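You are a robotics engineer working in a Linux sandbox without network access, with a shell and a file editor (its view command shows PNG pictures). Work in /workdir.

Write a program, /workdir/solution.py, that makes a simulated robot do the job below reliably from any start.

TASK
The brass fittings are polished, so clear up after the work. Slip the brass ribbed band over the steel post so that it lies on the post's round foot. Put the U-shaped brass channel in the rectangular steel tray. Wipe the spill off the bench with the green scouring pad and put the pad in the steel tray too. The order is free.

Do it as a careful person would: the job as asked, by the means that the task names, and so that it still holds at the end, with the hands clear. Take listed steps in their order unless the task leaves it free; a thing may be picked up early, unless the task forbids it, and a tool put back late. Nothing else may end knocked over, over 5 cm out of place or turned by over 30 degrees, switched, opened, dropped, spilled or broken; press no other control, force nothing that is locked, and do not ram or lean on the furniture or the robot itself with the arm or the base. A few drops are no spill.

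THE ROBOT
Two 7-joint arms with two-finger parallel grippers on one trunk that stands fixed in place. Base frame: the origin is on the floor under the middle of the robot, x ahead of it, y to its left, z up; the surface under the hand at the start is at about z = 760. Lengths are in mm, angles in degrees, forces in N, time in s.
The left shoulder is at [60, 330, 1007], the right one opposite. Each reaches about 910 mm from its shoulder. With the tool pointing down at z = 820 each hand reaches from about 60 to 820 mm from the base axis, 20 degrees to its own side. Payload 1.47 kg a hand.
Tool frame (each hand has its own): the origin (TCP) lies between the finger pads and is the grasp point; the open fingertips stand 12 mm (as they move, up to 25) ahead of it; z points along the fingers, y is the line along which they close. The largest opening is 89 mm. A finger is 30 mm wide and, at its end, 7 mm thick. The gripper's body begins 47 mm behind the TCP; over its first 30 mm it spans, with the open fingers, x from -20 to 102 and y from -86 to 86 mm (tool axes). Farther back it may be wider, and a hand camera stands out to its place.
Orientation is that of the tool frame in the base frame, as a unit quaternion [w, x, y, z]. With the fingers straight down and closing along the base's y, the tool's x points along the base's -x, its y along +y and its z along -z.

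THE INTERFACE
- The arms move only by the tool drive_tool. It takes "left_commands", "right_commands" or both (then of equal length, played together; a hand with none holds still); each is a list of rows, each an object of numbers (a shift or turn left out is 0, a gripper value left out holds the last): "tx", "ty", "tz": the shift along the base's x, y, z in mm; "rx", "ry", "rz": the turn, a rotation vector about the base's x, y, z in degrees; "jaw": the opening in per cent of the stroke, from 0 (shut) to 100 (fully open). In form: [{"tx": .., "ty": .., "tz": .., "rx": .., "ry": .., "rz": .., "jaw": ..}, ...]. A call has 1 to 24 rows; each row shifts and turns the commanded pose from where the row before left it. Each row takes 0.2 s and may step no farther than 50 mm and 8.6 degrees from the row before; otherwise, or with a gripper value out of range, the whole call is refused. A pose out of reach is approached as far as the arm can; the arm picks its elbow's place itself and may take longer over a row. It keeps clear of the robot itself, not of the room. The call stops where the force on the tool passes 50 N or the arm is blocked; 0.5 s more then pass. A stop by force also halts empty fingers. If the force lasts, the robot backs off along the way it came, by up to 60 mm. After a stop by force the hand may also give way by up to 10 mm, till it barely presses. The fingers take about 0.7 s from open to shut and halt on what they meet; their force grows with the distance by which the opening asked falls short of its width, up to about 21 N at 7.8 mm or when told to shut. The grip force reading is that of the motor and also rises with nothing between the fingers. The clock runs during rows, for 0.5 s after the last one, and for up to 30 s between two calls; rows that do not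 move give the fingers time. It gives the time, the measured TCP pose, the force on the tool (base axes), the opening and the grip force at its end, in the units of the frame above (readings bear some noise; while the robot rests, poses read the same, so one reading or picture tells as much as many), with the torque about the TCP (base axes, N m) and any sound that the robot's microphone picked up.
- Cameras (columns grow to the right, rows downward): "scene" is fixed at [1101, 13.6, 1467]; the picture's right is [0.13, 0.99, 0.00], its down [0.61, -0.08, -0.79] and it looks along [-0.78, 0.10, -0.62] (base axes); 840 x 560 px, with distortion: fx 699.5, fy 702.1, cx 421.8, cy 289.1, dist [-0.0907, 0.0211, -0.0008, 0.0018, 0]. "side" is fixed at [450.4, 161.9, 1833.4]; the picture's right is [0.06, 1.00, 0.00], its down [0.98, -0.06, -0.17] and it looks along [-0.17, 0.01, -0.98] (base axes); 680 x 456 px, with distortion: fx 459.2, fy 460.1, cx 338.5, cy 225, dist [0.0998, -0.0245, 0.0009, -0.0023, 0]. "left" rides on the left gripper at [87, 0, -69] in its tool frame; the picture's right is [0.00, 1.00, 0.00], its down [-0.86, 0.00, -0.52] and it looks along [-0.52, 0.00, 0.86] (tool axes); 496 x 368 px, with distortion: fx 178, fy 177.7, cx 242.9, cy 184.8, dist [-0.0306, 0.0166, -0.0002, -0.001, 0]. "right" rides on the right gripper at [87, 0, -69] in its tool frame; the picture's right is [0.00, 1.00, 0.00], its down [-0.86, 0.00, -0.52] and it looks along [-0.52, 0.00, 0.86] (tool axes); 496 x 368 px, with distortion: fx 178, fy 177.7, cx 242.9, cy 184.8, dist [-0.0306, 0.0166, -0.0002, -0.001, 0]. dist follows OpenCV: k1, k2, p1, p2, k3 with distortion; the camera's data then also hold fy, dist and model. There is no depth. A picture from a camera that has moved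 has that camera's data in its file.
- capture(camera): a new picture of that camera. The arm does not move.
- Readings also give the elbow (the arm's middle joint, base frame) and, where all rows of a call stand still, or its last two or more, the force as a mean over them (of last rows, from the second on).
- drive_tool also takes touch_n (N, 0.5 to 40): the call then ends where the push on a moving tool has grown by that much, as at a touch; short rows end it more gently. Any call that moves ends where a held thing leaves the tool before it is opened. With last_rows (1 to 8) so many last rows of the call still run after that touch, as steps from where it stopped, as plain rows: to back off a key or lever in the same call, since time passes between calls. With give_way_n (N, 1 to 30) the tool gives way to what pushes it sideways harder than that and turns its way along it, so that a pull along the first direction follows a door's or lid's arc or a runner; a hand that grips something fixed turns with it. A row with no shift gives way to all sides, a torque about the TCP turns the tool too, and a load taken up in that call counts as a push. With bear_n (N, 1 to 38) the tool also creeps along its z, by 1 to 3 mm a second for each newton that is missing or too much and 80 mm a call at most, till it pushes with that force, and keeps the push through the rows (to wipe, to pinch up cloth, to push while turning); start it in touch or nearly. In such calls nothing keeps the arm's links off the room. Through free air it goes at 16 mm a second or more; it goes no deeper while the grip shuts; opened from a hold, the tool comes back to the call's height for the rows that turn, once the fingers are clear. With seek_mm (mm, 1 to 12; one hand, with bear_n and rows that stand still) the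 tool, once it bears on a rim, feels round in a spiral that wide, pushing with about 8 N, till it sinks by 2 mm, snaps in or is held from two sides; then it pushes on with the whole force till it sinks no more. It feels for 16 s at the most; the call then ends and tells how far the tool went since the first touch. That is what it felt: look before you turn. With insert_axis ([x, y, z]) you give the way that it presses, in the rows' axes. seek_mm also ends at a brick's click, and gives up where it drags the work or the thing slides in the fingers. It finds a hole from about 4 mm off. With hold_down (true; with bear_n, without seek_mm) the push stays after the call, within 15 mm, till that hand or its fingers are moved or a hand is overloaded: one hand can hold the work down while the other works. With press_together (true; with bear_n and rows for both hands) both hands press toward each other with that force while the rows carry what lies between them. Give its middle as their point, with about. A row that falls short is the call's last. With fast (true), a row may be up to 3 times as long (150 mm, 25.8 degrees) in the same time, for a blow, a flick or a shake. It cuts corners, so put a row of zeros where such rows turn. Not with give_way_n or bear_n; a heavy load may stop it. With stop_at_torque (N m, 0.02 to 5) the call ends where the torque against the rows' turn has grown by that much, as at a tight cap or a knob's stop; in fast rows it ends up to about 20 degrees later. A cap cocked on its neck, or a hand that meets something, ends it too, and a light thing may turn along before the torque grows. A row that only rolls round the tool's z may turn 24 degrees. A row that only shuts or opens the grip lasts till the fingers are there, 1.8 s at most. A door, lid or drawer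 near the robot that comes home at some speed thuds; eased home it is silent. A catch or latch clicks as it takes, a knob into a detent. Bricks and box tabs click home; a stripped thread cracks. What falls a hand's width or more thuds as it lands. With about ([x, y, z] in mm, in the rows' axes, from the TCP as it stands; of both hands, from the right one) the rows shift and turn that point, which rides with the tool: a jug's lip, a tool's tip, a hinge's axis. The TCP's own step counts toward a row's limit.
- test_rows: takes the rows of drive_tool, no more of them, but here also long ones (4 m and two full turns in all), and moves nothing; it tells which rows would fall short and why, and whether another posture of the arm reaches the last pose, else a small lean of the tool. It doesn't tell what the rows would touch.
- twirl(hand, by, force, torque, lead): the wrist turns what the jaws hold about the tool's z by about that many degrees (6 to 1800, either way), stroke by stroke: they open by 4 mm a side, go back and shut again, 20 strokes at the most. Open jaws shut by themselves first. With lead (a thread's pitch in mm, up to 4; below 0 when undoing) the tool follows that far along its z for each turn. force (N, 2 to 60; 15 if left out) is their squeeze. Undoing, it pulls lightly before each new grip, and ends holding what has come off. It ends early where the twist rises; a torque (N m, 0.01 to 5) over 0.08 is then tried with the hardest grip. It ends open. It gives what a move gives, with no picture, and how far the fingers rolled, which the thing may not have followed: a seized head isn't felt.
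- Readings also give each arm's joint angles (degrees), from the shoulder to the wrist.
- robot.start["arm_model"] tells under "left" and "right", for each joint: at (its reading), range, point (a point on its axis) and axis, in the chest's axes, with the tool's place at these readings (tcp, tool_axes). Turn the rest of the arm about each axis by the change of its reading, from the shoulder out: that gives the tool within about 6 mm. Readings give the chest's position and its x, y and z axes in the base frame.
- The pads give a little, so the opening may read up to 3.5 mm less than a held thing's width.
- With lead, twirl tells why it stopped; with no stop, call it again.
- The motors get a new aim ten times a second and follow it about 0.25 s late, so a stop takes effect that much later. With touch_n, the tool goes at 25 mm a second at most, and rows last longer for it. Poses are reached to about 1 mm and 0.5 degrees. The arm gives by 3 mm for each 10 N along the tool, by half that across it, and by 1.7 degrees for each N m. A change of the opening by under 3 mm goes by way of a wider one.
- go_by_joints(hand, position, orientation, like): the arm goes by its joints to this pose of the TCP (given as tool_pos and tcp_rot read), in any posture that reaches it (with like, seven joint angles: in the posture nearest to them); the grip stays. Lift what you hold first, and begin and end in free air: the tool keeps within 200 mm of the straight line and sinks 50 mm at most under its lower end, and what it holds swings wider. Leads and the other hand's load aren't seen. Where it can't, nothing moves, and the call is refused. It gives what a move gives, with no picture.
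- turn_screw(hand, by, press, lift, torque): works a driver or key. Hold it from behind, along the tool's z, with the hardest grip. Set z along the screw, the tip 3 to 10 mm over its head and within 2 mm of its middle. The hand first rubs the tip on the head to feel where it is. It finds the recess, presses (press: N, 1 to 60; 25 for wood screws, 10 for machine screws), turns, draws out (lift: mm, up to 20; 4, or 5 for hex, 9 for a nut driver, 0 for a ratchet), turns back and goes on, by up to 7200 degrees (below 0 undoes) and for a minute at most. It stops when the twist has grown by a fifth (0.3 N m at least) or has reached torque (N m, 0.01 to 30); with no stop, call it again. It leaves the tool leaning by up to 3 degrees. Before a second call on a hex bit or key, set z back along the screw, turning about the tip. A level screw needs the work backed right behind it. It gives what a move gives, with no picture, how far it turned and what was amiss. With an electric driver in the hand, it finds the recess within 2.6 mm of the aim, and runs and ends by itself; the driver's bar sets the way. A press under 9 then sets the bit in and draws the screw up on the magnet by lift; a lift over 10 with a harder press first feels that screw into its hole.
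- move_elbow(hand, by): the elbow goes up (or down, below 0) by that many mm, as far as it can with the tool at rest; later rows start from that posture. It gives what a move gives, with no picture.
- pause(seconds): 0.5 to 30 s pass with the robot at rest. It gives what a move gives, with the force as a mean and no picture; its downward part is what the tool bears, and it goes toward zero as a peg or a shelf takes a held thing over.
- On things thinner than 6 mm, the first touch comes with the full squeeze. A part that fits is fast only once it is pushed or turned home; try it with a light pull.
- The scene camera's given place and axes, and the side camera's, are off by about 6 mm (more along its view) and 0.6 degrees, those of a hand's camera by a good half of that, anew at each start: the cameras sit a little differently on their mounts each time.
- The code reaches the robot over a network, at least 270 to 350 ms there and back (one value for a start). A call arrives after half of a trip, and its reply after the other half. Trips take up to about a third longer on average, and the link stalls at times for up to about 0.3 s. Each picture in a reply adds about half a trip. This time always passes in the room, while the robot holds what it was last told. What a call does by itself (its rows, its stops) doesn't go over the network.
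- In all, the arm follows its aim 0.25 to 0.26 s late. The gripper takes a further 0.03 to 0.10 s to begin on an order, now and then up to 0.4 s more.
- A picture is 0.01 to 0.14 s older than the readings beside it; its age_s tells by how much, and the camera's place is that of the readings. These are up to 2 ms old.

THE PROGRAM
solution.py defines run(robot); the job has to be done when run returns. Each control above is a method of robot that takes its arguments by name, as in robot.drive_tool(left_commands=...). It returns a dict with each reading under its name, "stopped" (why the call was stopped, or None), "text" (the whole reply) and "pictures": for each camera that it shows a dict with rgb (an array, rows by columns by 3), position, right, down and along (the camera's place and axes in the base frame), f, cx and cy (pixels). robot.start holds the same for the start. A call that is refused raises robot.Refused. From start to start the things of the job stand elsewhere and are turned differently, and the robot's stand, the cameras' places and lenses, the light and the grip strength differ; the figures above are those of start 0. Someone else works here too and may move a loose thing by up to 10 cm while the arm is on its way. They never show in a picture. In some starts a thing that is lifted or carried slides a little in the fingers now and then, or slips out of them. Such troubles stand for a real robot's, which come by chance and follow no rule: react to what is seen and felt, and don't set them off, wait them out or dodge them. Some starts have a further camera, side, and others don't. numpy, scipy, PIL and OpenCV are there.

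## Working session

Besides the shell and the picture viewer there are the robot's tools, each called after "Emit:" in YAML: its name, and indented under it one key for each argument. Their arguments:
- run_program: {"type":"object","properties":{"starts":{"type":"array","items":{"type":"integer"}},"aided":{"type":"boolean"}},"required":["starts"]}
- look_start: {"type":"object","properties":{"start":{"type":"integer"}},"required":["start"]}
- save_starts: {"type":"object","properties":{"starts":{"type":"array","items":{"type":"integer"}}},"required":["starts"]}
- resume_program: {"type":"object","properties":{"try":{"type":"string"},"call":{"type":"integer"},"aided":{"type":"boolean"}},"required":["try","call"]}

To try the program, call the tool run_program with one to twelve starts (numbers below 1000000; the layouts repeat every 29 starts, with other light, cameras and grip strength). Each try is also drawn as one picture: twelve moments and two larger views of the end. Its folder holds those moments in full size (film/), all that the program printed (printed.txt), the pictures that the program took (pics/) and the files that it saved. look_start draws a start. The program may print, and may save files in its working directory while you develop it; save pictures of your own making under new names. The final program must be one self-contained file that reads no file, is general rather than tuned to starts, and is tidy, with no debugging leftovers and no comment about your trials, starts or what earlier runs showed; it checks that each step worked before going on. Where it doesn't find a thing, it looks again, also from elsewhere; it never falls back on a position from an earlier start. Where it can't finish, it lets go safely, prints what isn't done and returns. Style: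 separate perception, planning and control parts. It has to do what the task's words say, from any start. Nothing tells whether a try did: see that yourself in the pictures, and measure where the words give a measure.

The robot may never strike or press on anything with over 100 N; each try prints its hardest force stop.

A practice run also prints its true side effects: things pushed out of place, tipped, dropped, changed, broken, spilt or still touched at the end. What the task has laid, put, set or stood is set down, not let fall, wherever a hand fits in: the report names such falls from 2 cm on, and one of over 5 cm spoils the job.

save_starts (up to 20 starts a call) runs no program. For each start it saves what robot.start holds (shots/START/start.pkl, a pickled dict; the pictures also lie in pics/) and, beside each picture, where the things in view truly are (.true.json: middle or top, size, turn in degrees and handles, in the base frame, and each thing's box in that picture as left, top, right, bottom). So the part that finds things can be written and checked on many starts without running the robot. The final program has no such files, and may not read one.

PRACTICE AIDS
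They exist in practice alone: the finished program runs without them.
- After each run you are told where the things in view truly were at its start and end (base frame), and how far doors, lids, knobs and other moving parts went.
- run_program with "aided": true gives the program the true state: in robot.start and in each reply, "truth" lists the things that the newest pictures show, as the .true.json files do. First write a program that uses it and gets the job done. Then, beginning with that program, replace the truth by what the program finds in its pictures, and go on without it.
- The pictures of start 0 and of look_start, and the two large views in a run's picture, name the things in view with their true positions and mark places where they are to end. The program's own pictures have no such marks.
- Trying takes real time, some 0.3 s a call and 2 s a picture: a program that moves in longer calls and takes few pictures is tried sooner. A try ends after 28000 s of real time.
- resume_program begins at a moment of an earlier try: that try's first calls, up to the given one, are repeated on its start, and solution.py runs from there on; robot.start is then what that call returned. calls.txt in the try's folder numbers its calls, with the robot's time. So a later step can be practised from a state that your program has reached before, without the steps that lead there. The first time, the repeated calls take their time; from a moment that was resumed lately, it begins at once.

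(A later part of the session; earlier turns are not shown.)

```bash
cd /workdir && cat src/d_plan.py
```

```text
# ======================================================================================
# Planning
# ======================================================================================

SHOULDER = np.array([60.0, 330.0, 1007.0])
TRAVEL_Z = BENCH_Z + POST_HEIGHT + 65       # the empty hand passes over the post at this height
CARRY_Z = BENCH_Z + TRAY_HEIGHT + 15        # the underside of a load passes over the low things at this height
OVER_POST_Z = BENCH_Z + POST_HEIGHT + 42    # the hand brings the band over the post at this height
CLUTTER_HEIGHT = 40.0
BAND_PICK_TILT, BAND_THREAD_TILT = 43.0, 47.0       # the hand has to lean this far to get past the post
BAND_AHEAD, POST_AHEAD = 1.5, 4.5                   # of the TCP, along the hand's yaw
PAD_BITE = 44.0
PAD_HANG = 60.0
MOST_STRAIN = 600.0


@dataclass(frozen=True)
class Pose:
    """A tool pose. The camera trails behind along yaw, which isn't wrapped; tilt leans the tool back over it."""
    position: np.ndarray
    yaw: float
    tilt: float = 0.0

    @property
    def axes(self):
        return turn("ZY", (self.yaw, 180 - self.tilt))

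    def carry(self, points):
        return self.position + np.asarray(points, float) @ self.axes.T

    def shifted(self, offset):
        return replace(self, position=self.position + offset)

    def raised(self, by):
        return self.shifted(np.array([0, 0, by]))

    def at_height(self, z):
        return self.raised(z - self.position[2])

    def towards(self, other, share):
        return Pose(self.position + share * (other.position - self.position),
                    self.yaw + share * (other.yaw - self.yaw), self.tilt + share * (other.tilt - self.tilt))

    def holding(self, thing):
        """The thing in the tool's frame."""
        return Thing((thing.position - self.position) @ self.axes, self.axes.T @ thing.axes, thing.score)

    def placing(self, held):
        """A thing that is given in the tool's frame, in the base frame."""
        return Thing(self.carry(held.position), self.axes @ held.axes, held.score)


@dataclass(frozen=True)
class Grasp:
    name: str
    pose: Pose
    opening: float
    width: float


def bearing(vector):
    return float(np.degrees(np.arctan2(vector[1], vector[0])))


def pose_at(position, yaw, tilt=0.0):
    """The pose with its yaw wound the way that the last joint can follow."""
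    outward = bearing(position - SHOULDER)
    return Pose(np.asarray(position, float), outward - (outward - yaw) % 360, tilt)


def interpolate(poses, step, angle=6.0):
    """The poses after the first, with others put in between so that no step is longer than given."""
    path = []
    for a, b in zip(poses, poses[1:]):
        count = int(np.ceil(max(np.linalg.norm(b.position - a.position) / step,
                                np.hypot(b.yaw - a.yaw, b.tilt - a.tilt) / angle, 1e-6)))
        path += [a.towards(b, (i + 1) / count) for i in range(count)]
    return path


def wrist_point(pose):
    along = pose.axes[:, 2]
    inward = np.r_[(SHOULDER - pose.position)[:2], 0]
    inward -= along * (inward @ along)
    return pose.position - 247 * along + 76 * inward / np.linalg.norm(inward)


def strain(pose):
    """A cost that grows as the arm comes near the end of its reach or of the last joint's range."""
    wrist = wrist_point(pose) - SHOULDER
    twist = pose.yaw - bearing(pose.position - SHOULDER)
    excess = (np.linalg.norm(wrist) - 605, 230 - np.hypot(*wrist[:2]), 1.5 * (twist + 60), 1.5 * (-300 - twist))
    return float(np.sum(np.maximum(excess, 0) ** 2)) / 2


def within_reach(pose):
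    """The pose, drawn in towards the shoulder if the arm can't get there."""
    while np.linalg.norm(wrist_point(pose) - SHOULDER) > 620:
        pose = pose.shifted(-5 * heading(bearing(pose.position - SHOULDER)))
    return pose


HAND_BODY = np.concatenate([box_surface((-22, -55, -77), (22, 55, -47)),
                            box_surface((-38, -52, -150), (38, 52, -77), 15),
                            box_surface((-56, -17, -125), (-38, 17, -82)),
                            box_surface((20, -24, -100), (98, 24, -66)),
                            box_surface((98, -24, -100), (108, 24, -82)),
                            [46 * heading(yaw) - (0, 0, z) for yaw in range(0, 360, 20) for z in range(150, 290, 20)]])
WRIST_BODY = np.array([62 * turn("yz", (pitch, yaw))[:, 0] for pitch in range(-75, 90, 30) for yaw in range(0, 360, 30)])


def hand_points(opening):
    """Points on the surface of the hand, in the tool's frame."""
    half, tip = opening / 2, fingertip_reach(opening)
    finger = np.concatenate([box_surface((-15, half, tip - 30), (15, half + 8, tip)),
                             box_surface((-15, half, tip - 45), (15, half + 18, tip - 28)),
                             box_surface((-15, half + 15, -100), (15, half + 42, tip - 54))])
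    return np.concatenate([HAND_BODY, finger, finger * (1, -1, 1)])


def depth_under(points, tilt):
    """How far the lowest of these points of the tool's frame lies under the TCP."""
    return -Pose(np.zeros(3), 0.0, tilt).carry(points)[:, 2].min()


def fingertip_depth(opening, tilt):
    return depth_under([(side, 0, fingertip_reach(opening)) for side in (-15, 15)], tilt)


def load_points(name, held):
    """Points on the outside of a held thing, in the tool's frame."""
    corners = SHAPES[name].reshape(-1, 3)
    return held.carry(box_surface(corners.min(axis=0), corners.max(axis=0)) if name != "band" else corners[::2])


def pad_points(depth):
    """Points around the pinched pad, whose wings reach this far beyond the TCP."""
    return box_surface((-PAD_WIDTH / 2, -PAD_LENGTH / 2, 15), (PAD_WIDTH / 2, PAD_LENGTH / 2, depth))


class Obstacles:
    """The things on the bench as upright prisms, each with a weight for how much it matters to stay clear."""

    def __init__(self, scene, *ignored):
        self.grid, self.post = scene.grid, scene.post
        cells, from_post = self.grid.points(BENCH_Z), self.grid.distance(scene.post.position)
        prisms = {"post": (from_post < POST_RADIUS, POST_HEIGHT, 4.0),
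                  "foot": (from_post < FOOT_RADIUS, FOOT_HEIGHT, 0.5),
                  "tray": (inside_tray(scene.tray, cells, -2) & ~inside_tray(scene.tray, cells, 6), TRAY_HEIGHT, 1.0),
                  "clutter": (scene.clutter, CLUTTER_HEIGHT, 0.3)}
        for name, shape in SHAPES.items():
            if scene.things[name] is not None:
                points = scene.things[name].carry(shape)
                prisms[name] = (footprint(self.grid, points), points[..., 2].max() - BENCH_Z, 1.0)
        self.names = [name for name in prisms if name not in ignored]
        masks, heights, weights = zip(*(prisms[name] for name in self.names))
        self.distances = np.stack([self._signed_distance(mask) for mask in masks], -1)
        self.tops, self.weights = BENCH_Z + np.array(heights), np.array(weights)

    def _signed_distance(self, mask):
        outside, inside = (np.minimum(cv2.distanceTransform(m.astype(np.uint8), cv2.DIST_L2, 5), 400)
                           for m in (~mask, mask))
        return (outside - inside) * self.grid.step

    def gaps(self, pose, points):
        """The distance of the hand, with these points, from each prism; negative inside."""
        points = np.concatenate([pose.carry(points), wrist_point(pose) + WRIST_BODY])
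        cells = np.clip(np.round((points[:, :2] - self.grid.low) / self.grid.step).astype(int),
                        0, np.array(self.grid.shape) - 1)
        beside, above = self.distances[cells[:, 0], cells[:, 1]], points[:, 2:] - self.tops
        apart = np.hypot(np.maximum(beside, 0), np.maximum(above, 0)) + np.minimum(np.maximum(beside, above), 0)
        return apart.min(axis=0)

    def clearance(self, pose, points):
        """The least gap, leaving out the clutter, whose height is only a guess."""
        return min(gap for name, gap in zip(self.names, self.gaps(pose, points)) if name != "clutter")

    def crowding(self, pose, points, comfortable=22.0):
        return float(self.weights @ np.maximum(comfortable - self.gaps(pose, points), 0) ** 2)


def cheapest(options):
    """The option with the least cost among (cost, option) pairs, or None."""
    return min(options, key=lambda pair: pair[0], default=(0, None))[1]


def choose_grasp(grasps, obstacles):
    """The best of some (dislike, grasp) pairs that the hand fits into, with nothing else between the fingers."""
    options = []
    for dislike, grasp in grasps:
        points, half, tip = hand_points(grasp.opening), grasp.opening / 2, fingertip_reach(grasp.width)
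        enclosed = box_surface((-15, -half, tip - 30), (15, half, tip), 4)
        if strain(grasp.pose) < MOST_STRAIN and obstacles.clearance(grasp.pose, np.r_[points, enclosed]) > 1:
            options.append((dislike + strain(grasp.pose) + obstacles.crowding(grasp.pose, points), grasp))
    return cheapest(options)


def plan_channel_grasp(scene):
    """Across the walls if the hand fits in that way, else from end to end."""
    channel = scene.things["channel"]
    heights = channel.carry(SHAPES["channel"])[..., 2]
    holds = [(12 * abs(shift), 1, (shift, 0, -14), CHANNEL_WIDTH) for shift in (0, -12, 12)]
    holds.append((900, 0, (0, 20, -12), CHANNEL_LENGTH))
    grasps = []
    for (dislike, axis, spot, width), side, tilt in itertools.product(holds, (90, -90), (0, 15, -15)):
        closing = channel.axes[:, axis]
        if abs(closing[2]) < 0.2:
            z = max(heights.min() + fingertip_depth(width, tilt) + 0.5, heights.max() - 30)
            pose = pose_at(np.r_[channel.carry(spot)[:2], z], bearing(closing) + side, tilt)
            grasps.append((dislike + 25 * abs(tilt) + 0.2 * abs(pose.yaw + 150),
                           Grasp("channel", pose, min(width + 20, FULL_OPENING), width)))
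    return choose_grasp(grasps, Obstacles(scene, "channel", "foot"))


def plan_band_grasp(scene):
    """Across the band's diameter, with the tool at the slant to it that threading needs."""
    band = scene.things["band"]
    if band.axes[2, 2] > 0.5:
        z = band.position[2] - BAND_HEIGHT / 2 + fingertip_depth(2 * BAND_RADIUS, BAND_PICK_TILT) + 1.0
        poses = [pose_at(np.r_[band.position[:2], z] - BAND_AHEAD * heading(yaw), yaw, BAND_PICK_TILT)
                 for yaw in range(0, 360, 10)]
    else:
        poses = [pose_at(band.position + 7 * heading(yaw), yaw, BAND_PICK_TILT - 90)
                 for yaw in (bearing(band.axes[:, 2]), bearing(-band.axes[:, 2]))]
    return choose_grasp([(abs(pose.yaw + 80), Grasp("band", pose, FULL_OPENING, 2 * BAND_RADIUS)) for pose in poses],
                        Obstacles(scene, "band", "foot"))


def plan_pad_grasp(scene):
    """A pinch, if possible upright and along the pad's length, a little towards the end with less clutter around it."""
    pad = scene.things["pad"]
    along = heading(pad.yaw)
    ends = [np.sum(scene.clutter & (scene.grid.distance(pad.position + side * along * PAD_LENGTH / 2) < 60))
            for side in (1, -1)]
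    spot = pad.position + 12 * along * (1 if ends[0] < ends[1] else -1)
    top = floor_height(spot, scene.post, scene.tray) + PAD_THICKNESS
    grasps = []
    for side, tilt in itertools.product((90, -90, 0, 180), (0.0, 20.0, -20.0)):
        pose = pose_at(np.r_[spot[:2], top + fingertip_depth(PAD_BITE, tilt)], pad.yaw + side, tilt)
        grasps.append((abs(pose.yaw + 90) + 50 * abs(tilt) + (1000 if side % 180 == 0 else 0),
                       Grasp("pad", pose, PAD_BITE, 1.5 * PAD_THICKNESS)))
    return choose_grasp(grasps, Obstacles(scene, "pad", "foot"))


def plan_drag(scene, name):
    """The first and last pose for the shut fingers to draw a thing to a freer place, or None."""
    thing, obstacles, points = scene.things[name], Obstacles(scene, name), hand_points(0)
    body = np.array([45 * heading(yaw) + (0, 0, fingertip_reach(0)) for yaw in range(0, 360, 15)])
    options = []
    for way, twist, lead in itertools.product(range(0, 360, 15), range(0, 360, 90), (0, 12, 24)):
        spot = thing.position + lead * heading(way)
        start = pose_at(np.r_[spot[:2], floor_height(spot, scene.post, scene.tray) + fingertip_reach(0)], way + twist)
        path = [start.shifted(distance * heading(way)) for distance in np.linspace(0, 60, 5)]
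        if all(strain(pose) < MOST_STRAIN and obstacles.clearance(pose, points) > 3 for pose in path):
            cost = sum(obstacles.crowding(pose, np.r_[points, body], 35) for pose in path[2:]) + 10 * lead
            cost += 5 * max(scene.edge + 70 - path[-1].position[0], 0) ** 2 + strain(path[-1])
            options.append((cost + 0.2 * abs(start.yaw + 150), (start, path[-1])))
    return cheapest(options)


def plan_tray_place(scene, grasp, load, tilt):
    """Where to set a load down in the tray, or None; the first of the two goes to the near end and leaves room."""
    tray, obstacles = scene.tray, Obstacles(scene, grasp.name)
    points = np.concatenate([hand_points(grasp.opening), load])
    first = not scene.in_tray("pad" if grasp.name == "channel" else "channel")
    near_end = np.sign(tray.axes[:, 0] @ (SHOULDER - tray.position))
    options = []
    for along, across, quarter, lean in itertools.product(range(-80, 81, 10), range(-40, 41, 10), range(4), (0, 10, 20)):
        pose = pose_at(tray.carry((along, across, depth_under(load, tilt - lean))), tray.yaw + 90 * quarter, tilt - lean)
        if max(strain(pose), strain(pose.raised(75))) < MOST_STRAIN:
            dislike = strain(pose) + 0.3 * abs(pose.yaw + 170) + 0.5 * abs(across) + 20 * lean
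            dislike += 3 * (80 - along * near_end) if first else 0
            options.append((dislike + obstacles.crowding(pose, points, 24), pose))
    return cheapest(options)


def plan_threading(scene):
    """The pose in which the held band lies on the post's foot, and one from which the hand comes over the post."""
    obstacles, points = Obstacles(scene, "post", "foot", "band"), hand_points(FULL_OPENING)
    z = scene.post.position[2] + fingertip_depth(2 * BAND_RADIUS, BAND_THREAD_TILT)
    options = []
    for yaw in range(0, 360, 5):
        seat = pose_at(np.r_[scene.post.position[:2], z] - POST_AHEAD * heading(yaw), yaw, BAND_THREAD_TILT)
        approach = seat.shifted(-130 * heading(yaw)).at_height(OVER_POST_Z)
        cost = abs(seat.yaw + 80) + strain(seat) + strain(approach) + obstacles.crowding(seat, points)
        options.append((cost, (seat, approach)))
    return cheapest(options)


def plan_strokes(scene, wet, points, z):
    """A zigzag over the wet points, along the fold of the pad, and held back where the hand would meet something."""
    obstacles, middle = Obstacles(scene, "pad"), np.r_[wet.mean(axis=0)[:2], z]
    options = []
    for yaw in range(0, 360, 15):
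        along, across = ((wet - middle) @ heading(yaw + side) for side in (0, 90))
        lanes = np.linspace(across.min() - 4, across.max() + 4, int(np.ptp(across) / 14) + 3)
        start, poses, cost = pose_at(middle, yaw), [], 0.0
        for i, lane in enumerate(lanes):
            reach = along[np.abs(across - lane) < max(25, np.abs(across - lane).min() + 1)]
            end = start.shifted(lane * heading(yaw + 90) + (reach.max() + 8 if i % 2 else reach.min() - 8) * heading(yaw))
            share = next((s for s in np.linspace(1, 0, 11) if obstacles.clearance(start.towards(end, s), points) > 8), 0)
            poses.append(start.towards(end, share))
            cost += obstacles.crowding(end, points) + strain(end)
        options.append((cost / len(lanes) + 0.2 * abs(start.yaw + 90), poses))
    return cheapest(options)


def around_post(start, goal, post, radius):
    """Poses that lead from start to goal outside a circle about the post, on the robot's side of it."""
    def on_circle(pose, angle):
        return replace(pose, position=np.r_[(post.position + radius * heading(angle))[:2], pose.position[2]])

    angles = [bearing(pose.position - post.position) % 360 for pose in (start, goal)]
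    spans = [flat_distance(pose.position, post.position) for pose in (start, goal)]
    first, last = (on_circle(pose, angle) if span < radius else pose
                   for pose, angle, span in zip((start, goal), angles, spans))
    way = np.sign(angles[1] - angles[0])
    meets, leaves = (angle + sign * way * np.degrees(np.arccos(min(radius / span, 1)))
                     for angle, span, sign in zip(angles, spans, (1, -1)))
    arc = np.linspace(meets, leaves, int(abs(leaves - meets) / 15) + 2) if (leaves - meets) * way > 0 else []
    places = np.array([first.position, *(on_circle(first, angle).position for angle in arc), last.position])
    covered = np.r_[0, np.cumsum(np.linalg.norm(np.diff(places, axis=0), axis=1) + 1e-6)]
    return [replace(first.towards(last, share), position=place)
            for share, place in zip(covered / covered[-1], places)] + [goal]


def plan_route(start, goal, points, obstacles):
    """Poses that lead from start to goal at their height if the post leaves room for that, else over the post."""
    wanted = min(14, obstacles.clearance(start, points) - 2, obstacles.clearance(goal, points) - 2)
    for route in ([goal], *(around_post(start, goal, obstacles.post, radius) for radius in (130, 155, 185))):
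        path = interpolate([start, *route], 10)
        if all(obstacles.clearance(pose, points) >= wanted and strain(pose) < 1500 for pose in path):
            return route
    over = BENCH_Z + POST_HEIGHT + 25 + start.position[2] - start.carry(points)[:, 2].min()
    return [within_reach(start.at_height(over)), within_reach(goal.at_height(over)), goal]


def plan_inspection(scene, middle, points):
    """Two poses from which the camera, looking past the hanging pad, covers the bench around the given place."""
    obstacles = Obstacles(scene, "pad")
    pairs = [[pose_at(middle + ahead * heading(yaw), yaw) for ahead in (15, 115)] for yaw in range(0, 360, 15)]
    return cheapest([(sum(obstacles.crowding(pose, points) + strain(pose) + abs(pose.yaw + 90)
                          + max(scene.edge + 50 - pose.position[0], 0) ** 2 for pose in pair), pair) for pair in pairs])
```

```bash
cd /workdir && cat src/e_control.py; cat devtail.py; cat ed.py; cat pdev.py; cat vv.py; cat t12.py
```

```text
# ======================================================================================
# Control
# ======================================================================================

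PARKED = Pose(np.array([300.0, -680.0, 1150.0]), -100)
SURVEY = [Pose(np.array(place, float), yaw) for place, yaw in (
    ((480, 520, 1060), -20), ((450, 330, 1010), -90), ((450, -120, 1060), -150), ((500, 200, 1030), -190),
    ((480, 420, 1010), -180))]
WIDER_SURVEY = [Pose(np.array(place, float), yaw) for place, yaw in (
    ((420, 640, 1040), -200), ((620, 400, 1020), -90), ((560, 0, 1020), -100), ((340, 20, 1020), -260))]
ATTEMPTS = 5
TOUCH_FORCE, DRAG_FORCE, PAD_FORCE = 4.0, 4.0, 8.0
HEAVIEST = 3.3      # none of the things to be carried weighs that many N
DRY_AREA = 30       # wet square mm that count as wiped


class Setback(Exception):
    """A step hasn't gone as planned, and the bench has to be looked over anew."""


class Awkward(Setback):
    """A thing can't be taken the way it lies."""


def row(shift, rotation):
    values = np.r_[shift, Rotation.from_matrix(rotation).as_rotvec(degrees=True)]
    return dict(zip(("tx", "ty", "tz", "rx", "ry", "rz"), map(float, values)))


class Hand:
    """One arm with its gripper; pose is where it was last told to be."""

    def __init__(self, robot, side):
        self.robot, self.side = robot, side
        self.readings = dict(robot.start)
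        self.pose = Pose(self.position, bearing(-self.axes[:, 0]))

    @property
    def position(self):
        return np.array(self.readings[self.side + "_tool_pos"], float)

    @property
    def axes(self):
        return Rotation.from_quat(np.roll(self.readings[self.side + "_tcp_rot"], -1)).as_matrix()

    @property
    def opening(self):
        return self.readings[self.side + "_opening"]

    @property
    def joints(self):
        return self.readings[self.side + "_joint angles"]

    def holds(self, width):
        return max(width - 7, 1.5) < self.opening < width + 7 and self.readings[self.side + "_grasp_force"] > 6

    def weigh(self):
        self.drive([{}] * 4)
        return -self.readings[self.side + "_wrist_force"][2]

    def drive(self, rows, **options):
        """Plays the rows and tells why they were stopped, if they were."""
        for first in range(0, len(rows), 24):
            self.readings = self.robot.drive_tool(**{self.side + "_commands": rows[first:first + 24]}, **options)
            if self.readings["stopped"]:
                return self.readings["stopped"]
        return None

    def try_move(self, *poses, step=40.0, **options):
        """Moves through the poses and tells why it didn't get to the last one, if it didn't."""
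        path = [self.pose, *interpolate([self.pose, *poses], step)]
        rows = [row(b.position - a.position, b.axes @ a.axes.T) for a, b in zip(path, path[1:])]
        stopped = self.drive(rows, **options)
        self.pose = path[-1].at_height(self.position[2]) if "bear_n" in options else path[-1]
        if not stopped and np.linalg.norm(self.position - self.pose.position) > 15:
            stopped = "it fell short"
        if stopped:
            nearest = min(interpolate(path, 1.0, 0.5), key=lambda pose: np.linalg.norm(pose.position - self.position)
                          + 60 * np.linalg.norm(pose.axes - self.axes))
            self.pose = replace(nearest, position=self.position)
        return stopped

    def move(self, *poses, **options):
        stopped = self.try_move(*poses, **options)
        if stopped:
            raise Setback(f"the hand was stopped: {stopped}")

    def feel_down(self, z, beyond=0.0):
        """Sinks to the height z and a little beyond, or to the first touch, and tells how far above z it has ended."""
        near = self.pose.at_height(z + 9)
        if self.pose.position[2] <= near.position[2] or not self.try_move(near, step=5.0, touch_n=TOUCH_FORCE):
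            self.settle()
            self.try_move(self.pose.at_height(z - beyond), step=1.5, touch_n=TOUCH_FORCE)
        return self.position[2] - z

    def arrive(self, pose):
        """Moves to the pose, slowly at the end, and takes out any offset that earlier stops have left."""
        distance = np.linalg.norm(pose.position - self.pose.position)
        if distance > 30:
            self.move(pose.towards(self.pose, 15 / distance))
        self.move(pose, step=6.0)
        self.settle()

    def settle(self):
        for _ in range(3):
            shift, rotation = self.pose.position - self.position, self.pose.axes @ self.axes.T
            angle = np.degrees(Rotation.from_matrix(rotation).magnitude())
            if np.linalg.norm(shift) > 25 or angle > 8:
                raise Setback("the hand isn't where it was sent")
            if np.linalg.norm(shift) < 1.3 and angle < 0.7:
                return
            self.drive([row(shift, rotation), {}])

    def swing_to(self, pose, like):
        quaternion = np.roll(Rotation.from_matrix(pose.axes).as_quat(), 1)
        self.readings = self.robot.go_by_joints(hand=self.side, position=pose.position.tolist(),
                                                orientation=quaternion.tolist(), like=[float(v) for v in like])
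        self.pose = pose if not self.readings["stopped"] else replace(pose, position=self.position)

    def grip(self, opening):
        self.drive([{"jaw": float(min(100 * opening / FULL_OPENING, 100))}])

    def pinch(self):
        """Shuts the fingers while they bear down, which gathers a soft thing into a fold."""
        self.drive([{}] * 3 + [{"jaw": 0}] + [{}] * 3, bear_n=PAD_FORCE)
        self.pose = self.pose.at_height(self.position[2])

    def rise(self, z=TRAVEL_Z):
        """Goes straight up, as far as the reach allows that, and then stands the tool upright."""
        if self.pose.position[2] < z - 1:
            self.move(self.pose.at_height(max(self.pose.position[2], CARRY_Z + 45)), within_reach(self.pose.at_height(z)))
        if self.pose.tilt:
            self.move(within_reach(replace(self.pose, tilt=0.0)))


class Job:
    """The steps of the job, each of which checks its own outcome and raises Setback where that is amiss."""

    def __init__(self, robot):
        self.robot = robot
        self.hand = Hand(robot, "left")
        self.corrections = {}
        self.scene = None
        self.grasp = None           # by which the thing in the hand was taken
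        self.dragged = set()
        self.spill_area = None
        self.wiped = False

    # ---- looking ----

    def look(self, camera="left"):
        picture = self.robot.capture(camera=camera)["pictures"][camera]
        hand = (self.hand.position, self.hand.axes, self.hand.opening) if camera == "left" else None
        return View(camera, picture, self.corrections.get(camera, np.zeros(6)), hand)

    def look_from(self, poses):
        views = []
        for pose in poses:
            self.hand.move(pose)
            views.append(self.look())
        return views

    def survey(self):
        """Looks the whole bench over, and from further places too if something doesn't show."""
        first = SURVEY[0]
        outward = bearing(first.position - SHOULDER)
        self.hand.rise(first.position[2])
        self.hand.grip(FULL_OPENING)
        self.hand.swing_to(first, like=(-outward, 0, 0, 105, 0, 78, 180 + first.yaw - outward))
        views = [self.look(), *self.look_from(SURVEY[1:]), self.look("scene")]
        if not self.corrections:
            self.corrections = calibrate(views)
            views = [view.corrected(self.corrections[view.name]) for view in views]
        self.scene = Scene(views)
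        if None in self.scene.things.values() or (self.scene.spill is None and self.spill_area is None):
            self.scene = Scene(views + self.look_from(WIDER_SURVEY))
        if self.scene.spill is not None:
            self.wiped = False
            known = [] if self.spill_area is None else [self.spill_area]
            self.spill_area = np.concatenate(known + [self.scene.spill])

    def recheck(self, name, views):
        """Whether the views show the post or the tray somewhere else than it was; the scene then follows them."""
        before = self.scene.things[name]
        after = self.scene.find(name, views, before.position)
        if after is not None and has_moved(name, before, after):
            return True
        self.scene.things[name] = before
        return False

    def look_at(self, name):
        """Finds a thing anew from above, by two views that together tell its height."""
        place = self.scene.things[name].position
        yaws = bearing(place - SHOULDER) - np.array([210, 90])
        self.hand.rise()
        views = self.look_from([within_reach(pose_at(np.r_[place[:2], TRAVEL_Z] - 30 * heading(yaw), yaw))
                                for yaw in yaws])
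        if self.scene.find(name, views, place) is None:
            raise Setback(f"the {name} is no longer where it was")
        self.recheck("post", views + [self.look("scene")])
        return self.scene.things[name]

    # ---- taking and carrying ----

    def hover_over(self, pose, opening):
        hover = pose.at_height(max(CARRY_Z + 28, pose.position[2] + 50))
        self.hand.grip(opening)
        self.hand.move(within_reach(hover.at_height(TRAVEL_Z)))
        self.hand.arrive(hover)

    def reach_for(self, name, plan):
        """Brings the open hand over a thing and gives the grasp, once a close look has borne the plan out."""
        thing = self.look_at(name)
        grasp = plan(self.scene)
        if grasp is None:
            raise Awkward(f"the hand has no room at the {name}")
        self.hover_over(grasp.pose, grasp.opening)
        if name not in self.dragged:
            view = past_tray(past_post([self.look()], self.scene.post)[0], self.scene.tray, thing.position)
            seen = find_pad([view], thing.position) if name == "pad" else refit_brass(name, view, thing)
            if seen.score < self.scene.LEAST_SCORE[name] - 0.1 or has_moved(name, thing, seen):
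                raise Awkward(f"from close by the {name} doesn't lie as it seemed to")
        return grasp

    def draw_clear(self, name):
        """Draws a thing away from what crowds or props it, unless it has just been moved anyway."""
        before = self.scene.things[name]
        if has_moved(name, before, self.look_at(name)):
            return
        way = plan_drag(self.scene, name)
        self.dragged.add(name)
        if way is not None:
            start, end = way
            self.hover_over(start.raised(20), 0)
            self.hand.feel_down(start.position[2] + 2)
            self.hand.move(end.at_height(self.hand.pose.position[2]), step=1.5, bear_n=DRAG_FORCE)

    def take(self, name, plan):
        """Takes a brass thing, lifts it to the carrying height and gives its place in the tool's frame."""
        grasp = self.reach_for(name, plan)
        if self.hand.feel_down(grasp.pose.position[2]) > 4:
            raise Awkward(f"the fingers met something above the {name}")
        self.hand.grip(0)
        self.grasp, thing = grasp, self.scene.things[name]
        if not self.hand.holds(grasp.width):
            raise Awkward(f"the fingers didn't close on the {name} as they should")
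        held = self.hand.pose.holding(thing)
        self.lift(self.hand.pose.raised(CARRY_Z - thing.carry(SHAPES[name])[..., 2].min()))
        return held

    def lift(self, pose):
        self.carry(pose, step=12.0)
        if self.hand.weigh() > HEAVIEST:
            raise Awkward(f"more than the {self.grasp.name} has come up")

    def carry(self, *poses, step=25.0, **options):
        stopped = self.hand.try_move(*poses, step=step, **options)
        self.check_hold()
        if stopped:
            raise Setback(f"the hand was stopped: {stopped}")

    def check_hold(self):
        if not self.hand.holds(self.grasp.width):
            raise Setback(f"the {self.grasp.name} has slipped from the fingers")

    def carry_to(self, goal, load):
        points = np.concatenate([hand_points(self.hand.opening), load])
        self.carry(*plan_route(self.hand.pose, goal, points, Obstacles(self.scene, self.grasp.name, "clutter")))

    def let_go(self):
        self.hand.grip(self.grasp.opening)
        self.grasp = None

    def put_in_tray(self, carried, laid):
        """Carries the load to the tray and sets it down; its points in the air and on the floor may differ."""
        name, tilt = self.grasp.name, self.hand.pose.tilt
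        for _ in range(3):
            place = plan_tray_place(self.scene, self.grasp, laid, tilt)
            if place is None:
                raise Setback("the tray is out of reach")
            self.carry_to(place.at_height(CARRY_Z + depth_under(carried, place.tilt)), carried)
            if not self.recheck("tray", [self.look(), self.look("scene")]):
                break
        above_floor = self.hand.feel_down(place.position[2], 12)
        self.check_hold()
        if above_floor > 22:
            raise Setback(f"the {name} met something above the tray's floor")
        self.let_go()
        self.hand.move(self.hand.pose.raised(30), step=8.0)
        self.hand.rise()
        if self.scene.find(name, [self.look()], place.position) is None or not self.scene.in_tray(name):
            raise Setback(f"the {name} doesn't show in the tray")

    def recover(self):
        """Frees the hand. A load goes back to where it was taken if it is still held well, else straight down."""
        failures = contextlib.suppress(Setback, self.robot.Refused)
        if self.grasp is not None:
            origin = self.grasp.pose
            with failures:
                if self.hand.holds(self.grasp.width) and flat_distance(origin.position, self.hand.position) > 10:
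                    height = TRAVEL_Z + 15 if self.grasp.name == "band" else CARRY_Z + PAD_HANG
                    self.carry(within_reach(self.hand.pose.at_height(height)), step=12.0)
                    self.carry_to(origin.at_height(height), pad_points(PAD_HANG - 15))
            with failures:
                self.hand.grip(0)
                if self.hand.opening > 1:
                    self.hand.feel_down(origin.position[2], 12)
            self.hand.grip(self.hand.opening + 15)
            self.grasp = None
        with failures:
            self.hand.rise()

    # ---- the steps ----

    def stow_channel(self):
        load = load_points("channel", self.take("channel", plan_channel_grasp))
        self.put_in_tray(load, load)

    def thread_band(self):
        held = self.take("band", plan_band_grasp)
        held = replace(held, axes=Pose(np.zeros(3), 0.0, BAND_PICK_TILT).axes.T)
        load = load_points("band", held)
        height = CARRY_Z + depth_under(load, BAND_THREAD_TILT)
        for _ in range(3):
            seat, approach = plan_threading(self.scene)
            self.carry_to(approach.at_height(height), load)
            self.carry(approach)
            height = OVER_POST_Z
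            if not self.recheck("post", [self.look(), self.look("scene")]):
                break
        self.lower_band(held, seat)
        self.let_go()
        self.hand.move(self.hand.pose.shifted(np.array([0, 0, 12]) - 12 * heading(seat.yaw)), step=5.0)
        self.hand.rise()
        self.hand.move(replace(approach.at_height(TRAVEL_Z), tilt=0.0))
        if self.scene.find("band", [self.look()], self.scene.post.position) is None or not self.scene.band_on_post():
            raise Setback("the band doesn't show on the post's foot")

    def lower_band(self, held, seat):
        """Centres the band over the post, by how it is seen to sit in the fingers, and lowers it onto the foot."""
        for _ in range(3):
            self.carry(seat.at_height(OVER_POST_Z), step=12.0)
            self.hand.settle()
            band = refit_held_band(self.look(), self.hand.pose.placing(held))
            ahead = (band.position - self.hand.pose.position) @ heading(seat.yaw)
            if band.score < 0.25 or band.axes[2, 2] < np.cos(np.radians(14)) or not -5 < ahead < 14:
                raise Setback("the band has slid too far in the fingers")
            self.carry(self.hand.pose.shifted((POST_AHEAD - max(ahead + 3, 2)) * heading(seat.yaw)), step=5.0)
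            above_foot = self.hand.feel_down(seat.position[2], 10)
            self.check_hold()
            if above_foot < 14:
                return
            self.carry(self.hand.pose.at_height(OVER_POST_Z), step=6.0)
        raise Setback("the band doesn't go down the post")

    def take_pad(self):
        grasp = self.reach_for("pad", plan_pad_grasp)
        if not -10 < self.hand.feel_down(grasp.pose.position[2], 12) < 20:
            raise Awkward("the fingers didn't come to rest on the pad")
        self.hand.pinch()
        self.grasp = replace(grasp, width=float(np.clip(self.hand.opening, 7, 20)))
        self.lift(self.hand.pose.at_height(CARRY_Z + PAD_HANG))
        self.hand.settle()

    def wet_spots(self):
        """Looks at the place of the spill from close by, past the hanging pad."""
        middle = np.r_[self.spill_area.mean(axis=0)[:2], CARRY_Z + PAD_HANG + 30]
        load, views = pad_points(PAD_HANG), []
        for pose in plan_inspection(self.scene, middle, np.r_[hand_points(self.hand.opening), load]):
            self.carry_to(pose, load)
            views.append(self.look().without_pad())
        wet, seen = self.scene.wet_spots(views, self.spill_area)
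        if seen < 0.8:
            raise Setback("the place of the spill can't be seen")
        return wet

    def wipe(self):
        z = BENCH_Z + fingertip_reach(self.hand.opening) + PAD_THICKNESS
        points = np.concatenate([hand_points(self.hand.opening), pad_points(30)])
        wet = self.wet_spots()
        for _ in range(4):
            if len(wet) < DRY_AREA:
                break
            strokes = plan_strokes(self.scene, wet, points, z)
            self.carry_to(strokes[0].at_height(CARRY_Z + PAD_HANG), pad_points(PAD_HANG))
            if self.hand.feel_down(z, 10) > 20:
                raise Setback("the pad met something above the spill")
            for end in strokes[1:]:
                self.carry(end.at_height(self.hand.pose.position[2]), step=10.0, bear_n=PAD_FORCE)
            self.carry(self.hand.pose.at_height(CARRY_Z + PAD_HANG), step=10.0)
            self.hand.settle()
            wet = self.wet_spots()
        self.wiped = len(wet) < DRY_AREA

    def wipe_and_stow_pad(self):
        self.take_pad()
        if not self.wiped and self.spill_area is not None:
            self.wipe()
        self.put_in_tray(pad_points(PAD_HANG), pad_points(fingertip_reach(self.hand.opening) + PAD_THICKNESS))

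    # ---- the whole ----

    def undone(self):
        """What the last survey has shown to be left to do, by the thing that it concerns."""
        scene = self.scene
        if scene is None or scene.post is None or scene.tray is None:
            return {"post": "the post and the tray haven't both been found, so the job isn't known to be done"}
        parts = (("channel", scene.in_tray("channel"), "the channel isn't in the tray"),
                 ("band", scene.band_on_post(), "the band isn't on the post"),
                 ("pad", scene.in_tray("pad"), "the pad isn't in the tray"),
                 ("spill", self.wiped, "the spill isn't known to be wiped up"))
        return {name: text for name, done, text in parts if not done}

    def attempt(self, name):
        step = {"channel": self.stow_channel, "band": self.thread_band, "pad": self.wipe_and_stow_pad}[name]
        try:
            step()
        except Awkward:
            self.recover()
            self.draw_clear(name)
            raise

    def work(self):
        """Surveys the bench and does what is left, until a survey shows nothing more that can be done."""
        attempts = dict.fromkeys(("channel", "band", "pad"), 0)
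        for _ in range(len(attempts) * ATTEMPTS + 2):
            try:
                self.survey()
                needed = set(self.undone())
                if "spill" in needed and self.spill_area is not None:
                    needed.add("pad")
                possible = [name for name in attempts
                            if name in needed and self.scene.things[name] is not None and attempts[name] < ATTEMPTS]
                if not possible:
                    return
                for name in possible:
                    attempts[name] += 1
                    self.attempt(name)
            except (Setback, self.robot.Refused) as setback:
                print(f"Setback: {setback}")
                self.recover()


def run(robot):
    right = Hand(robot, "right")
    right.swing_to(PARKED, like=right.joints)
    job = Job(robot)
    job.work()
    print("\n".join(f"Not done: {text}." for text in job.undone().values()) or "The job is done.")


# ---- development only ----
import pickle as _pk, time as _tm, traceback as _tb
np.set_printoptions(precision=1, suppress=True, linewidth=200)
_LOG = open("log.txt", "w", buffering=1)
_DROP = []
_S = {"n": 0, "truth": {}, "t": 0}
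_NAMES = {"post": "ring post", "tray": "steel tray", "band": "brass ribbed band", "channel": "brass channel", "pad": "scouring pad"}
def _log(*a): print(*a, file=_LOG)
def _truth(rep):
    for t in rep.get("truth") or []:
        if "centre" in t and t["name"] in _NAMES.values():
            old = _S["truth"].get(t["name"])
            if old is None or np.abs(np.subtract(old["centre"], t["centre"])).max() > 2:
                _log("      TRUTH", t["name"], t["centre"], t.get("yaw"))
            _S["truth"][t["name"]] = t
_S["job"] = None; _S["rows"] = 0
def _fuzz(r, k):
    job = _S["job"]
    if not _DROP or job is None or job.grasp is None or job.grasp.name != _DROP[0]: return None
    rows = k["left_commands"]; p = job.hand.position
    for i, row_ in enumerate(rows):
        p = p + [row_.get(a, 0) for a in ("tx", "ty", "tz")]
        if _DROP[1](p, job):
            r.drive_tool(**{**k, "left_commands": rows[:i + 1]})
            extra = _DROP[2] if len(_DROP) > 2 else []
            r.drive_tool(left_commands=extra + [{}, {"jaw": 100}])
            rep = dict(r.drive_tool(left_commands=[{"jaw": 0}, {"jaw": 0}]))
            rep["stopped"] = "the held thing left the tool"; rep["left_grasp_force"] = 0.0
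            _log("DROPPED", _DROP[0], p); _DROP.clear()
            return rep
class _Robot:
    def __init__(s, r):
        s._r = r; s.start = r.start; s.Refused = r.Refused; _truth(r.start)
        if "left_tool_pos" not in s.start: s.start = r.pause(seconds=0.5)
    def __getattr__(s, name):
        def call(**k):
            _S["n"] += 1
            if name == "drive_tool" and "left_commands" in k:
                rep = _fuzz(s._r, k)
                if rep is not None: return rep
            try: rep = getattr(s._r, name)(**k)
            except Exception as e:
                _log(_S["n"], name, "REFUSED", e); raise
            if name == "capture":
                _log(_S["n"], "capture", k["camera"]); _truth(rep)
            elif "left_tool_pos" in rep:
                rows = k.get("left_commands", [])
                _log(_S["n"], f"t={rep['time']:.0f}", name[:5], len(rows), {a: b for a, b in k.items() if a.endswith("_n")} or "",
                     [r["jaw"] for r in rows if "jaw" in r] or "", np.array(rep["left_tool_pos"]), "F", np.array(rep["left_wrist_force"]),
                     "op", rep["left_opening"], rep["left_grasp_force"], np.round(rep["left_joint angles"]).astype(int), (rep["stopped"] or "")[:130],
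                     *[l[:150] for l in rep["text"].split("\n") if "sound" in l or "hear" in l])
            return rep
        return call
def _err(name, t):
    T = _S["truth"].get(_NAMES[name])
    if t is None: return "None"
    s = f"{t.position} yaw {t.yaw:.0f} up {t.axes[2,2]:.2f} s={t.score:.2f}"
    if T: s += f" ERR {t.position - T['centre']} {(t.yaw - T.get('yaw', 0) + 90) % 180 - 90:.0f}"
    return s
def _wrap(owner, name, after):
    f = owner[name] if isinstance(owner, dict) else getattr(owner, name)
    def g(*a, **k):
        t = _tm.process_time(); r = f(*a, **k); after(r, _tm.process_time() - t, *a, **k); return r
    owner.__setitem__(name, g) if isinstance(owner, dict) else setattr(owner, name, g)
_G = globals()
_wrap(Scene, "find", lambda r, t, s, name, *a: _log(f"   find {name} {_err(name, r)} [{t:.1f}s]"))
_wrap(_G, "refit_brass", lambda r, t, kind, *a: _log(f"   refit {kind} {_err(kind, r)}"))
_wrap(_G, "find_pad", lambda r, t, *a: _log(f"   find_pad {_err('pad', r)}"))
_wrap(_G, "refit_held_band", lambda r, t, v, b: _log(f"   held {_err('band', r)} moved {(r.position - b.position) @ b.axes} turned {Rotation.from_matrix(b.axes.T @ r.axes).as_rotvec(degrees=True)}"))
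_wrap(Scene, "wet_spots", lambda r, t, *a: _log(f"   wet {len(r[0])} seen {r[1]:.2f}"))
_wrap(Scene, "find_spill", lambda r, t, s, *a: _log("   spill", None if s.spill is None else (len(s.spill) * 6.25, s.spill.mean(0)), "edge", s.edge))
for _n in [n for n in _G if n.startswith("plan_") or n == "calibrate"]:
    _wrap(_G, _n, lambda r, t, *a, _n=_n, **k: _log(f"   {_n} [{t:.1f}s]", str(r).replace("position=array", "").replace("np.float64", "")[:330]))
_wrap(Job, "look", lambda r, t, *a: _pk.dump((r.name, r.picture, r.hand, a[0].corrections.get(r.name)), open(f"v_{_S['n']:03d}_{r.name}.pkl", "wb")))
_init = Setback.__init__
Setback.__init__ = lambda s, m: (_log("SETBACK", m), _init(s, m))[1]
_wrap(Job, "__init__", lambda r, t, job, *a: _S.update(job=job))
_ONLY = []
_undone = Job.undone
Job.undone = lambda s: {k: v for k, v in _undone(s).items() if not _ONLY or k in _ONLY}
def _rng(robot): return np.random.default_rng(int(np.asarray(robot.start["pictures"]["scene"]["rgb"]).sum()))
_run = run
def run(robot):
    _DROP[:] = _scenario(robot)
    try: _run(_Robot(robot))
    except Exception:
        _log(_tb.format_exc()); raise
def sub(f,a,b):
    f='src/'+f; s=open(f).read(); assert a in s,(f,a); open(f,'w').write(s.replace(a,b))
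def between(f,a,b,new):
    f='src/'+f; s=open(f).read(); i=s.index(a); j=s.index(b,i) if b else len(s); open(f,'w').write(s[:i]+new+s[j:])
A,B,C,D,E='a_common.py','b_view.py','c_find.py','d_plan.py','e_control.py'
import sys,time,glob,pickle,json,os
from mont import mont
exec(open('src/a_common.py').read()+''.join(open(f).read() for f in sorted(glob.glob('src/[bcde]_*.py'))))
np.set_printoptions(precision=2,suppress=True,linewidth=160)
import dev
def handpose(pic,opening=89):
    A=np.array([pic['right'],pic['down'],pic['along']]).T
    B=np.array([[0,1,0],[-0.856,0,-0.517],[-0.517,0,0.856]]).T
    R=Rotation.from_matrix(A@B.T).as_matrix()
    return np.array(pic['position'])-R@[86.8,0,-69.6],R,opening
def getviews(run,opening=89):
    V={}
    for f in sorted(glob.glob(f'runs/{run}/cap_*.pkl')):
        r=pickle.load(open(f,'rb'));n,p=list(r['pictures'].items())[0]
        V[os.path.basename(f)[7:-4]]=View(n,p,hand=handpose(p,opening) if n=='left' else None)
    return V
def bgr(v): return np.ascontiguousarray(v.picture['rgb'][...,::-1])
def calibrated(s):
    V=getviews(f'006_start{s}')
    f=f'viz/cal{s}.pkl'
    if not os.path.exists(f): pickle.dump(calibrate([V[k] for k in V if k[-2]=='s']),open(f,'wb'))
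    c=pickle.load(open(f,'rb'))
    return {k:v.corrected(c[v.name]) for k,v in V.items()}
STARTS=[1,2,4,5,14,16]
from pdev import *
def loadview(f):
    n,p,h,c=pickle.load(open(f,'rb'))
    return View(n,p,np.zeros(6) if c is None else c,h)
def view(run,n): return loadview(glob.glob(f'runs/{run}/v_{n:03d}_*.pkl')[0])
if __name__=='__main__':
    run=sys.argv[1];ns=[int(a) for a in sys.argv[2].split(',')]
    ims=[cv2.resize(bgr(view(run,n)),(496,368),interpolation=cv2.INTER_AREA) for n in ns]
    cv2.imwrite('viz/a.png',mont(ims,3,1,ns))
from vv import *
import re
# replay every 'find channel/band' of a run with the current code
def replay(run,kinds=('channel',)):
    L=open(f'runs/{run}/log.txt').read().split('\n');caps=[];truth={};post=tray=None;out=[]
    num=lambda s:np.array([float(x) for x in re.findall(r'-?\d+\.?\d*',s)])
    last=None
    for l in L:
        m=re.match(r'(\d+) capture (\w+)',l)
        if m:
            if last=='find': caps=[]
            caps.append(int(m[1]));last='cap';continue
        m=re.match(r' +TRUTH brass (ribbed )?(\w+) (\[.*\]) (\S+)',l)
        if m: truth[m[2]]=(num(m[3]),m[4])
        m=re.match(r' +find (\w+) (\[.*?\]) yaw (\S+) up (\S+) s=(\S+)',l)
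        if re.match(r' +(find|refit|held|wet)',l): last='find'
        if m:
            p=num(m[2]);y=float(m[3])
            if m[1]=='post': post=Thing(p,np.eye(3),1)
            if m[1]=='tray': tray=Thing(p,turn('z',y),1)
            if m[1] in kinds: out.append((m[1],list(caps),post,tray,truth.get(m[1]),p,m[4],m[5]))
    return out
def job(a):
    run,(kind,caps,post,tray,tr,p,up,s)=a
    V=[view(run,n) for n in caps]
    c=[pickle.load(open(f,'rb')) for f in sorted(glob.glob(f'runs/{run}/v_*'))[::-1]]
    cal={}
    for n,_,_,k in c:
        if k is not None: cal.setdefault(n,k)
    V=[v.corrected(cal[v.name]) for v in V]
    t=time.process_time();f=find_brass(V,post,tray,None if len(V)>3 else tr[0])[kind]
    e=np.abs(f.position-tr[0]).max()
    return f"{'BAD' if e>3.5 else 'ok'} {run} {kind} {caps[0]}+{len(caps)} true {tr[0]} was err {p-tr[0]} s {s} NOW err {f.position-tr[0]} up {f.axes[2,2]:.2f} s {f.score:.3f} [{time.process_time()-t:.0f}s]"
if __name__=='__main__':
    from multiprocessing import Pool
    np.set_printoptions(precision=1)
    J=[(r,x) for r in sys.argv[2:] for x in replay(r,sys.argv[1].split(','))]
    with Pool() as P:
        for s in P.imap(job,J): print(s,flush=True)
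```

```bash
cd /workdir && grep -n "spill\|wet \|SETBACK" runs/017_start59/log.txt; grep -h "^   spill" runs/01[3-7]_*/log.txt | awk '{print $2,$3,$4,$5,$6}' | sort | uniq -c | sort -k1,1nr | head -100
```

```text
28:   spill (5893.75, array([467. , 119.7, 760. ])) edge 375.0
143:   wet 6906 seen 1.00
168:   wet 1625 seen 1.00
194:   wet 30 seen 1.00
213:   wet 0 seen 1.00
251:   spill (1031.25, array([705.6, 652.9, 760. ])) edge 375.0
283:   wet 8 seen 0.43
284:SETBACK the place of the spill can't be seen
314:   spill None edge 375.0
345:   wet 0 seen 0.44
346:SETBACK the place of the spill can't be seen
376:   spill (962.5, array([707.7, 654.5, 760. ])) edge 375.0
408:   wet 0 seen 0.49
409:SETBACK the place of the spill can't be seen
438:   spill (950.0, array([707.9, 654. , 760. ])) edge 375.0
459:SETBACK the pad has slipped from the fingers
486:   spill (993.75, array([706.4, 653.1, 760. ])) edge 375.0
     20 None edge 324.0  
      5 None edge 276.0  
      4 None edge 273.0  
      3 None edge 375.0  
      1 (1031.25, array([705.6, 652.9, 760. ]))
      1 (5387.5, array([410.8, 171.2, 760. ]))
      1 (5462.5, array([410.5, 170.8, 760. ]))
      1 (5625.0, array([368.2, 120.2, 760. ]))
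      1 (5631.25, array([367.3, 170.2, 760. ]))
      1 (5637.5, array([417.3, 170.2, 760. ]))
      1 (5650.0, array([367.5, 119.7, 760. ]))
      1 (5718.75, array([416.7, 119.2, 760. ]))
      1 (5756.25, array([367.1, 169.6, 760. ]))
      1 (5756.25, array([417. , 170.1, 760.
      1 (5762.5, array([418.1, 168.8, 760. ]))
      1 (5781.25, array([366.8, 119.3, 760. ]))
      1 (5800.0, array([366.8, 119. , 760.
      1 (5800.0, array([417.2, 119.6, 760. ]))
      1 (5806.25, array([417.5, 169.7, 760. ]))
      1 (5818.75, array([367.5, 169.2, 760. ]))
      1 (5818.75, array([417.7, 169.6, 760. ]))
      1 (5818.75, array([418. , 169.4, 760.
      1 (5831.25, array([417.4, 219.3, 760. ]))
      1 (5837.5, array([367.1, 169.1, 760. ]))
      1 (5837.5, array([417.3, 118.9, 760. ]))
      1 (5850.0, array([418. , 170.3, 760.
      1 (5856.25, array([366.7, 169.7, 760. ]))
      1 (5856.25, array([366.8, 169.2, 760. ]))
      1 (5862.5, array([366.8, 169.5, 760. ]))
      1 (5862.5, array([416.9, 169.3, 760. ]))
      1 (5868.75, array([366.8, 169.4, 760. ]))
      1 (5868.75, array([416.6, 168.8, 760. ]))
      1 (5881.25, array([366.7, 169.4, 760. ]))
      1 (5881.25, array([417.3, 169.4, 760. ]))
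      1 (5881.25, array([466.4, 168.7, 760. ]))
      1 (5887.5, array([466.1, 168.8, 760. ]))
      1 (5893.75, array([417.1, 119.1, 760. ]))
      1 (5893.75, array([417.3, 169.1, 760. ]))
      1 (5893.75, array([467. , 119.7, 760.
      1 (5900.0, array([366.8, 169.2, 760. ]))
      1 (5906.25, array([366.9, 169.2, 760. ]))
      1 (5918.75, array([417.5, 169. , 760.
      1 (5918.75, array([466.2, 168.8, 760. ]))
      1 (5918.75, array([466.3, 168.8, 760. ]))
      1 (5925.0, array([417. , 119.3, 760.
      1 (5925.0, array([417.6, 168.9, 760. ]))
      1 (5925.0, array([466.3, 168.7, 760. ]))
      1 (5931.25, array([417.6, 168.9, 760. ]))
      1 (5943.75, array([417.9, 169.5, 760. ]))
      1 (5975.0, array([416.3, 218.1, 760. ]))
      1 (6000.0, array([466.6, 217.2, 760. ]))
      1 (6081.25, array([367.6, 120.5, 760. ]))
      1 (6106.25, array([367.6, 120.3, 760. ]))
      1 (6125.0, array([367.4, 120.7, 760. ]))
      1 (6193.75, array([366. , 169.3, 760.
      1 (6212.5, array([366.1, 169.1, 760. ]))
      1 (6218.75, array([366. , 169.1, 760.
      1 (6306.25, array([417.6, 168.7, 760. ]))
      1 (6312.5, array([417. , 169.6, 760.
      1 (6337.5, array([417. , 168.8, 760.
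      1 (6337.5, array([417.6, 169. , 760.
      1 (6343.75, array([417. , 168.6, 760.
      1 (6343.75, array([417.2, 168.5, 760. ]))
      1 (6406.25, array([366.5, 169. , 760.
      1 (6456.25, array([367.4, 170.3, 760. ]))
      1 (6487.5, array([418. , 169.8, 760.
      1 (6512.5, array([418.8, 169.4, 760. ]))
      1 (6518.75, array([417.4, 169.8, 760. ]))
      1 (6525.0, array([417.6, 169.4, 760. ]))
      1 (6531.25, array([367.5, 169. , 760.
      1 (6537.5, array([416.8, 218.4, 760. ]))
      1 (6537.5, array([418. , 169.6, 760.
      1 (6543.75, array([416.6, 218.4, 760. ]))
      1 (6543.75, array([417.9, 119.6, 760. ]))
      1 (6556.25, array([416.7, 218.1, 760. ]))
      1 (6562.5, array([417.7, 119.1, 760. ]))
      1 (6568.75, array([416.9, 218.5, 760. ]))
      1 (6575.0, array([367.2, 170. , 760.
      1 (6575.0, array([417.7, 119.2, 760. ]))
      1 (6581.25, array([417.6, 119.2, 760. ]))
      1 (6618.75, array([367.4, 169.9, 760. ]))
      1 (950.0, array([707.9, 654. , 760.
      1 (962.5, array([707.7, 654.5, 760. ]))
      1 (993.75, array([706.4, 653.1, 760. ]))
```

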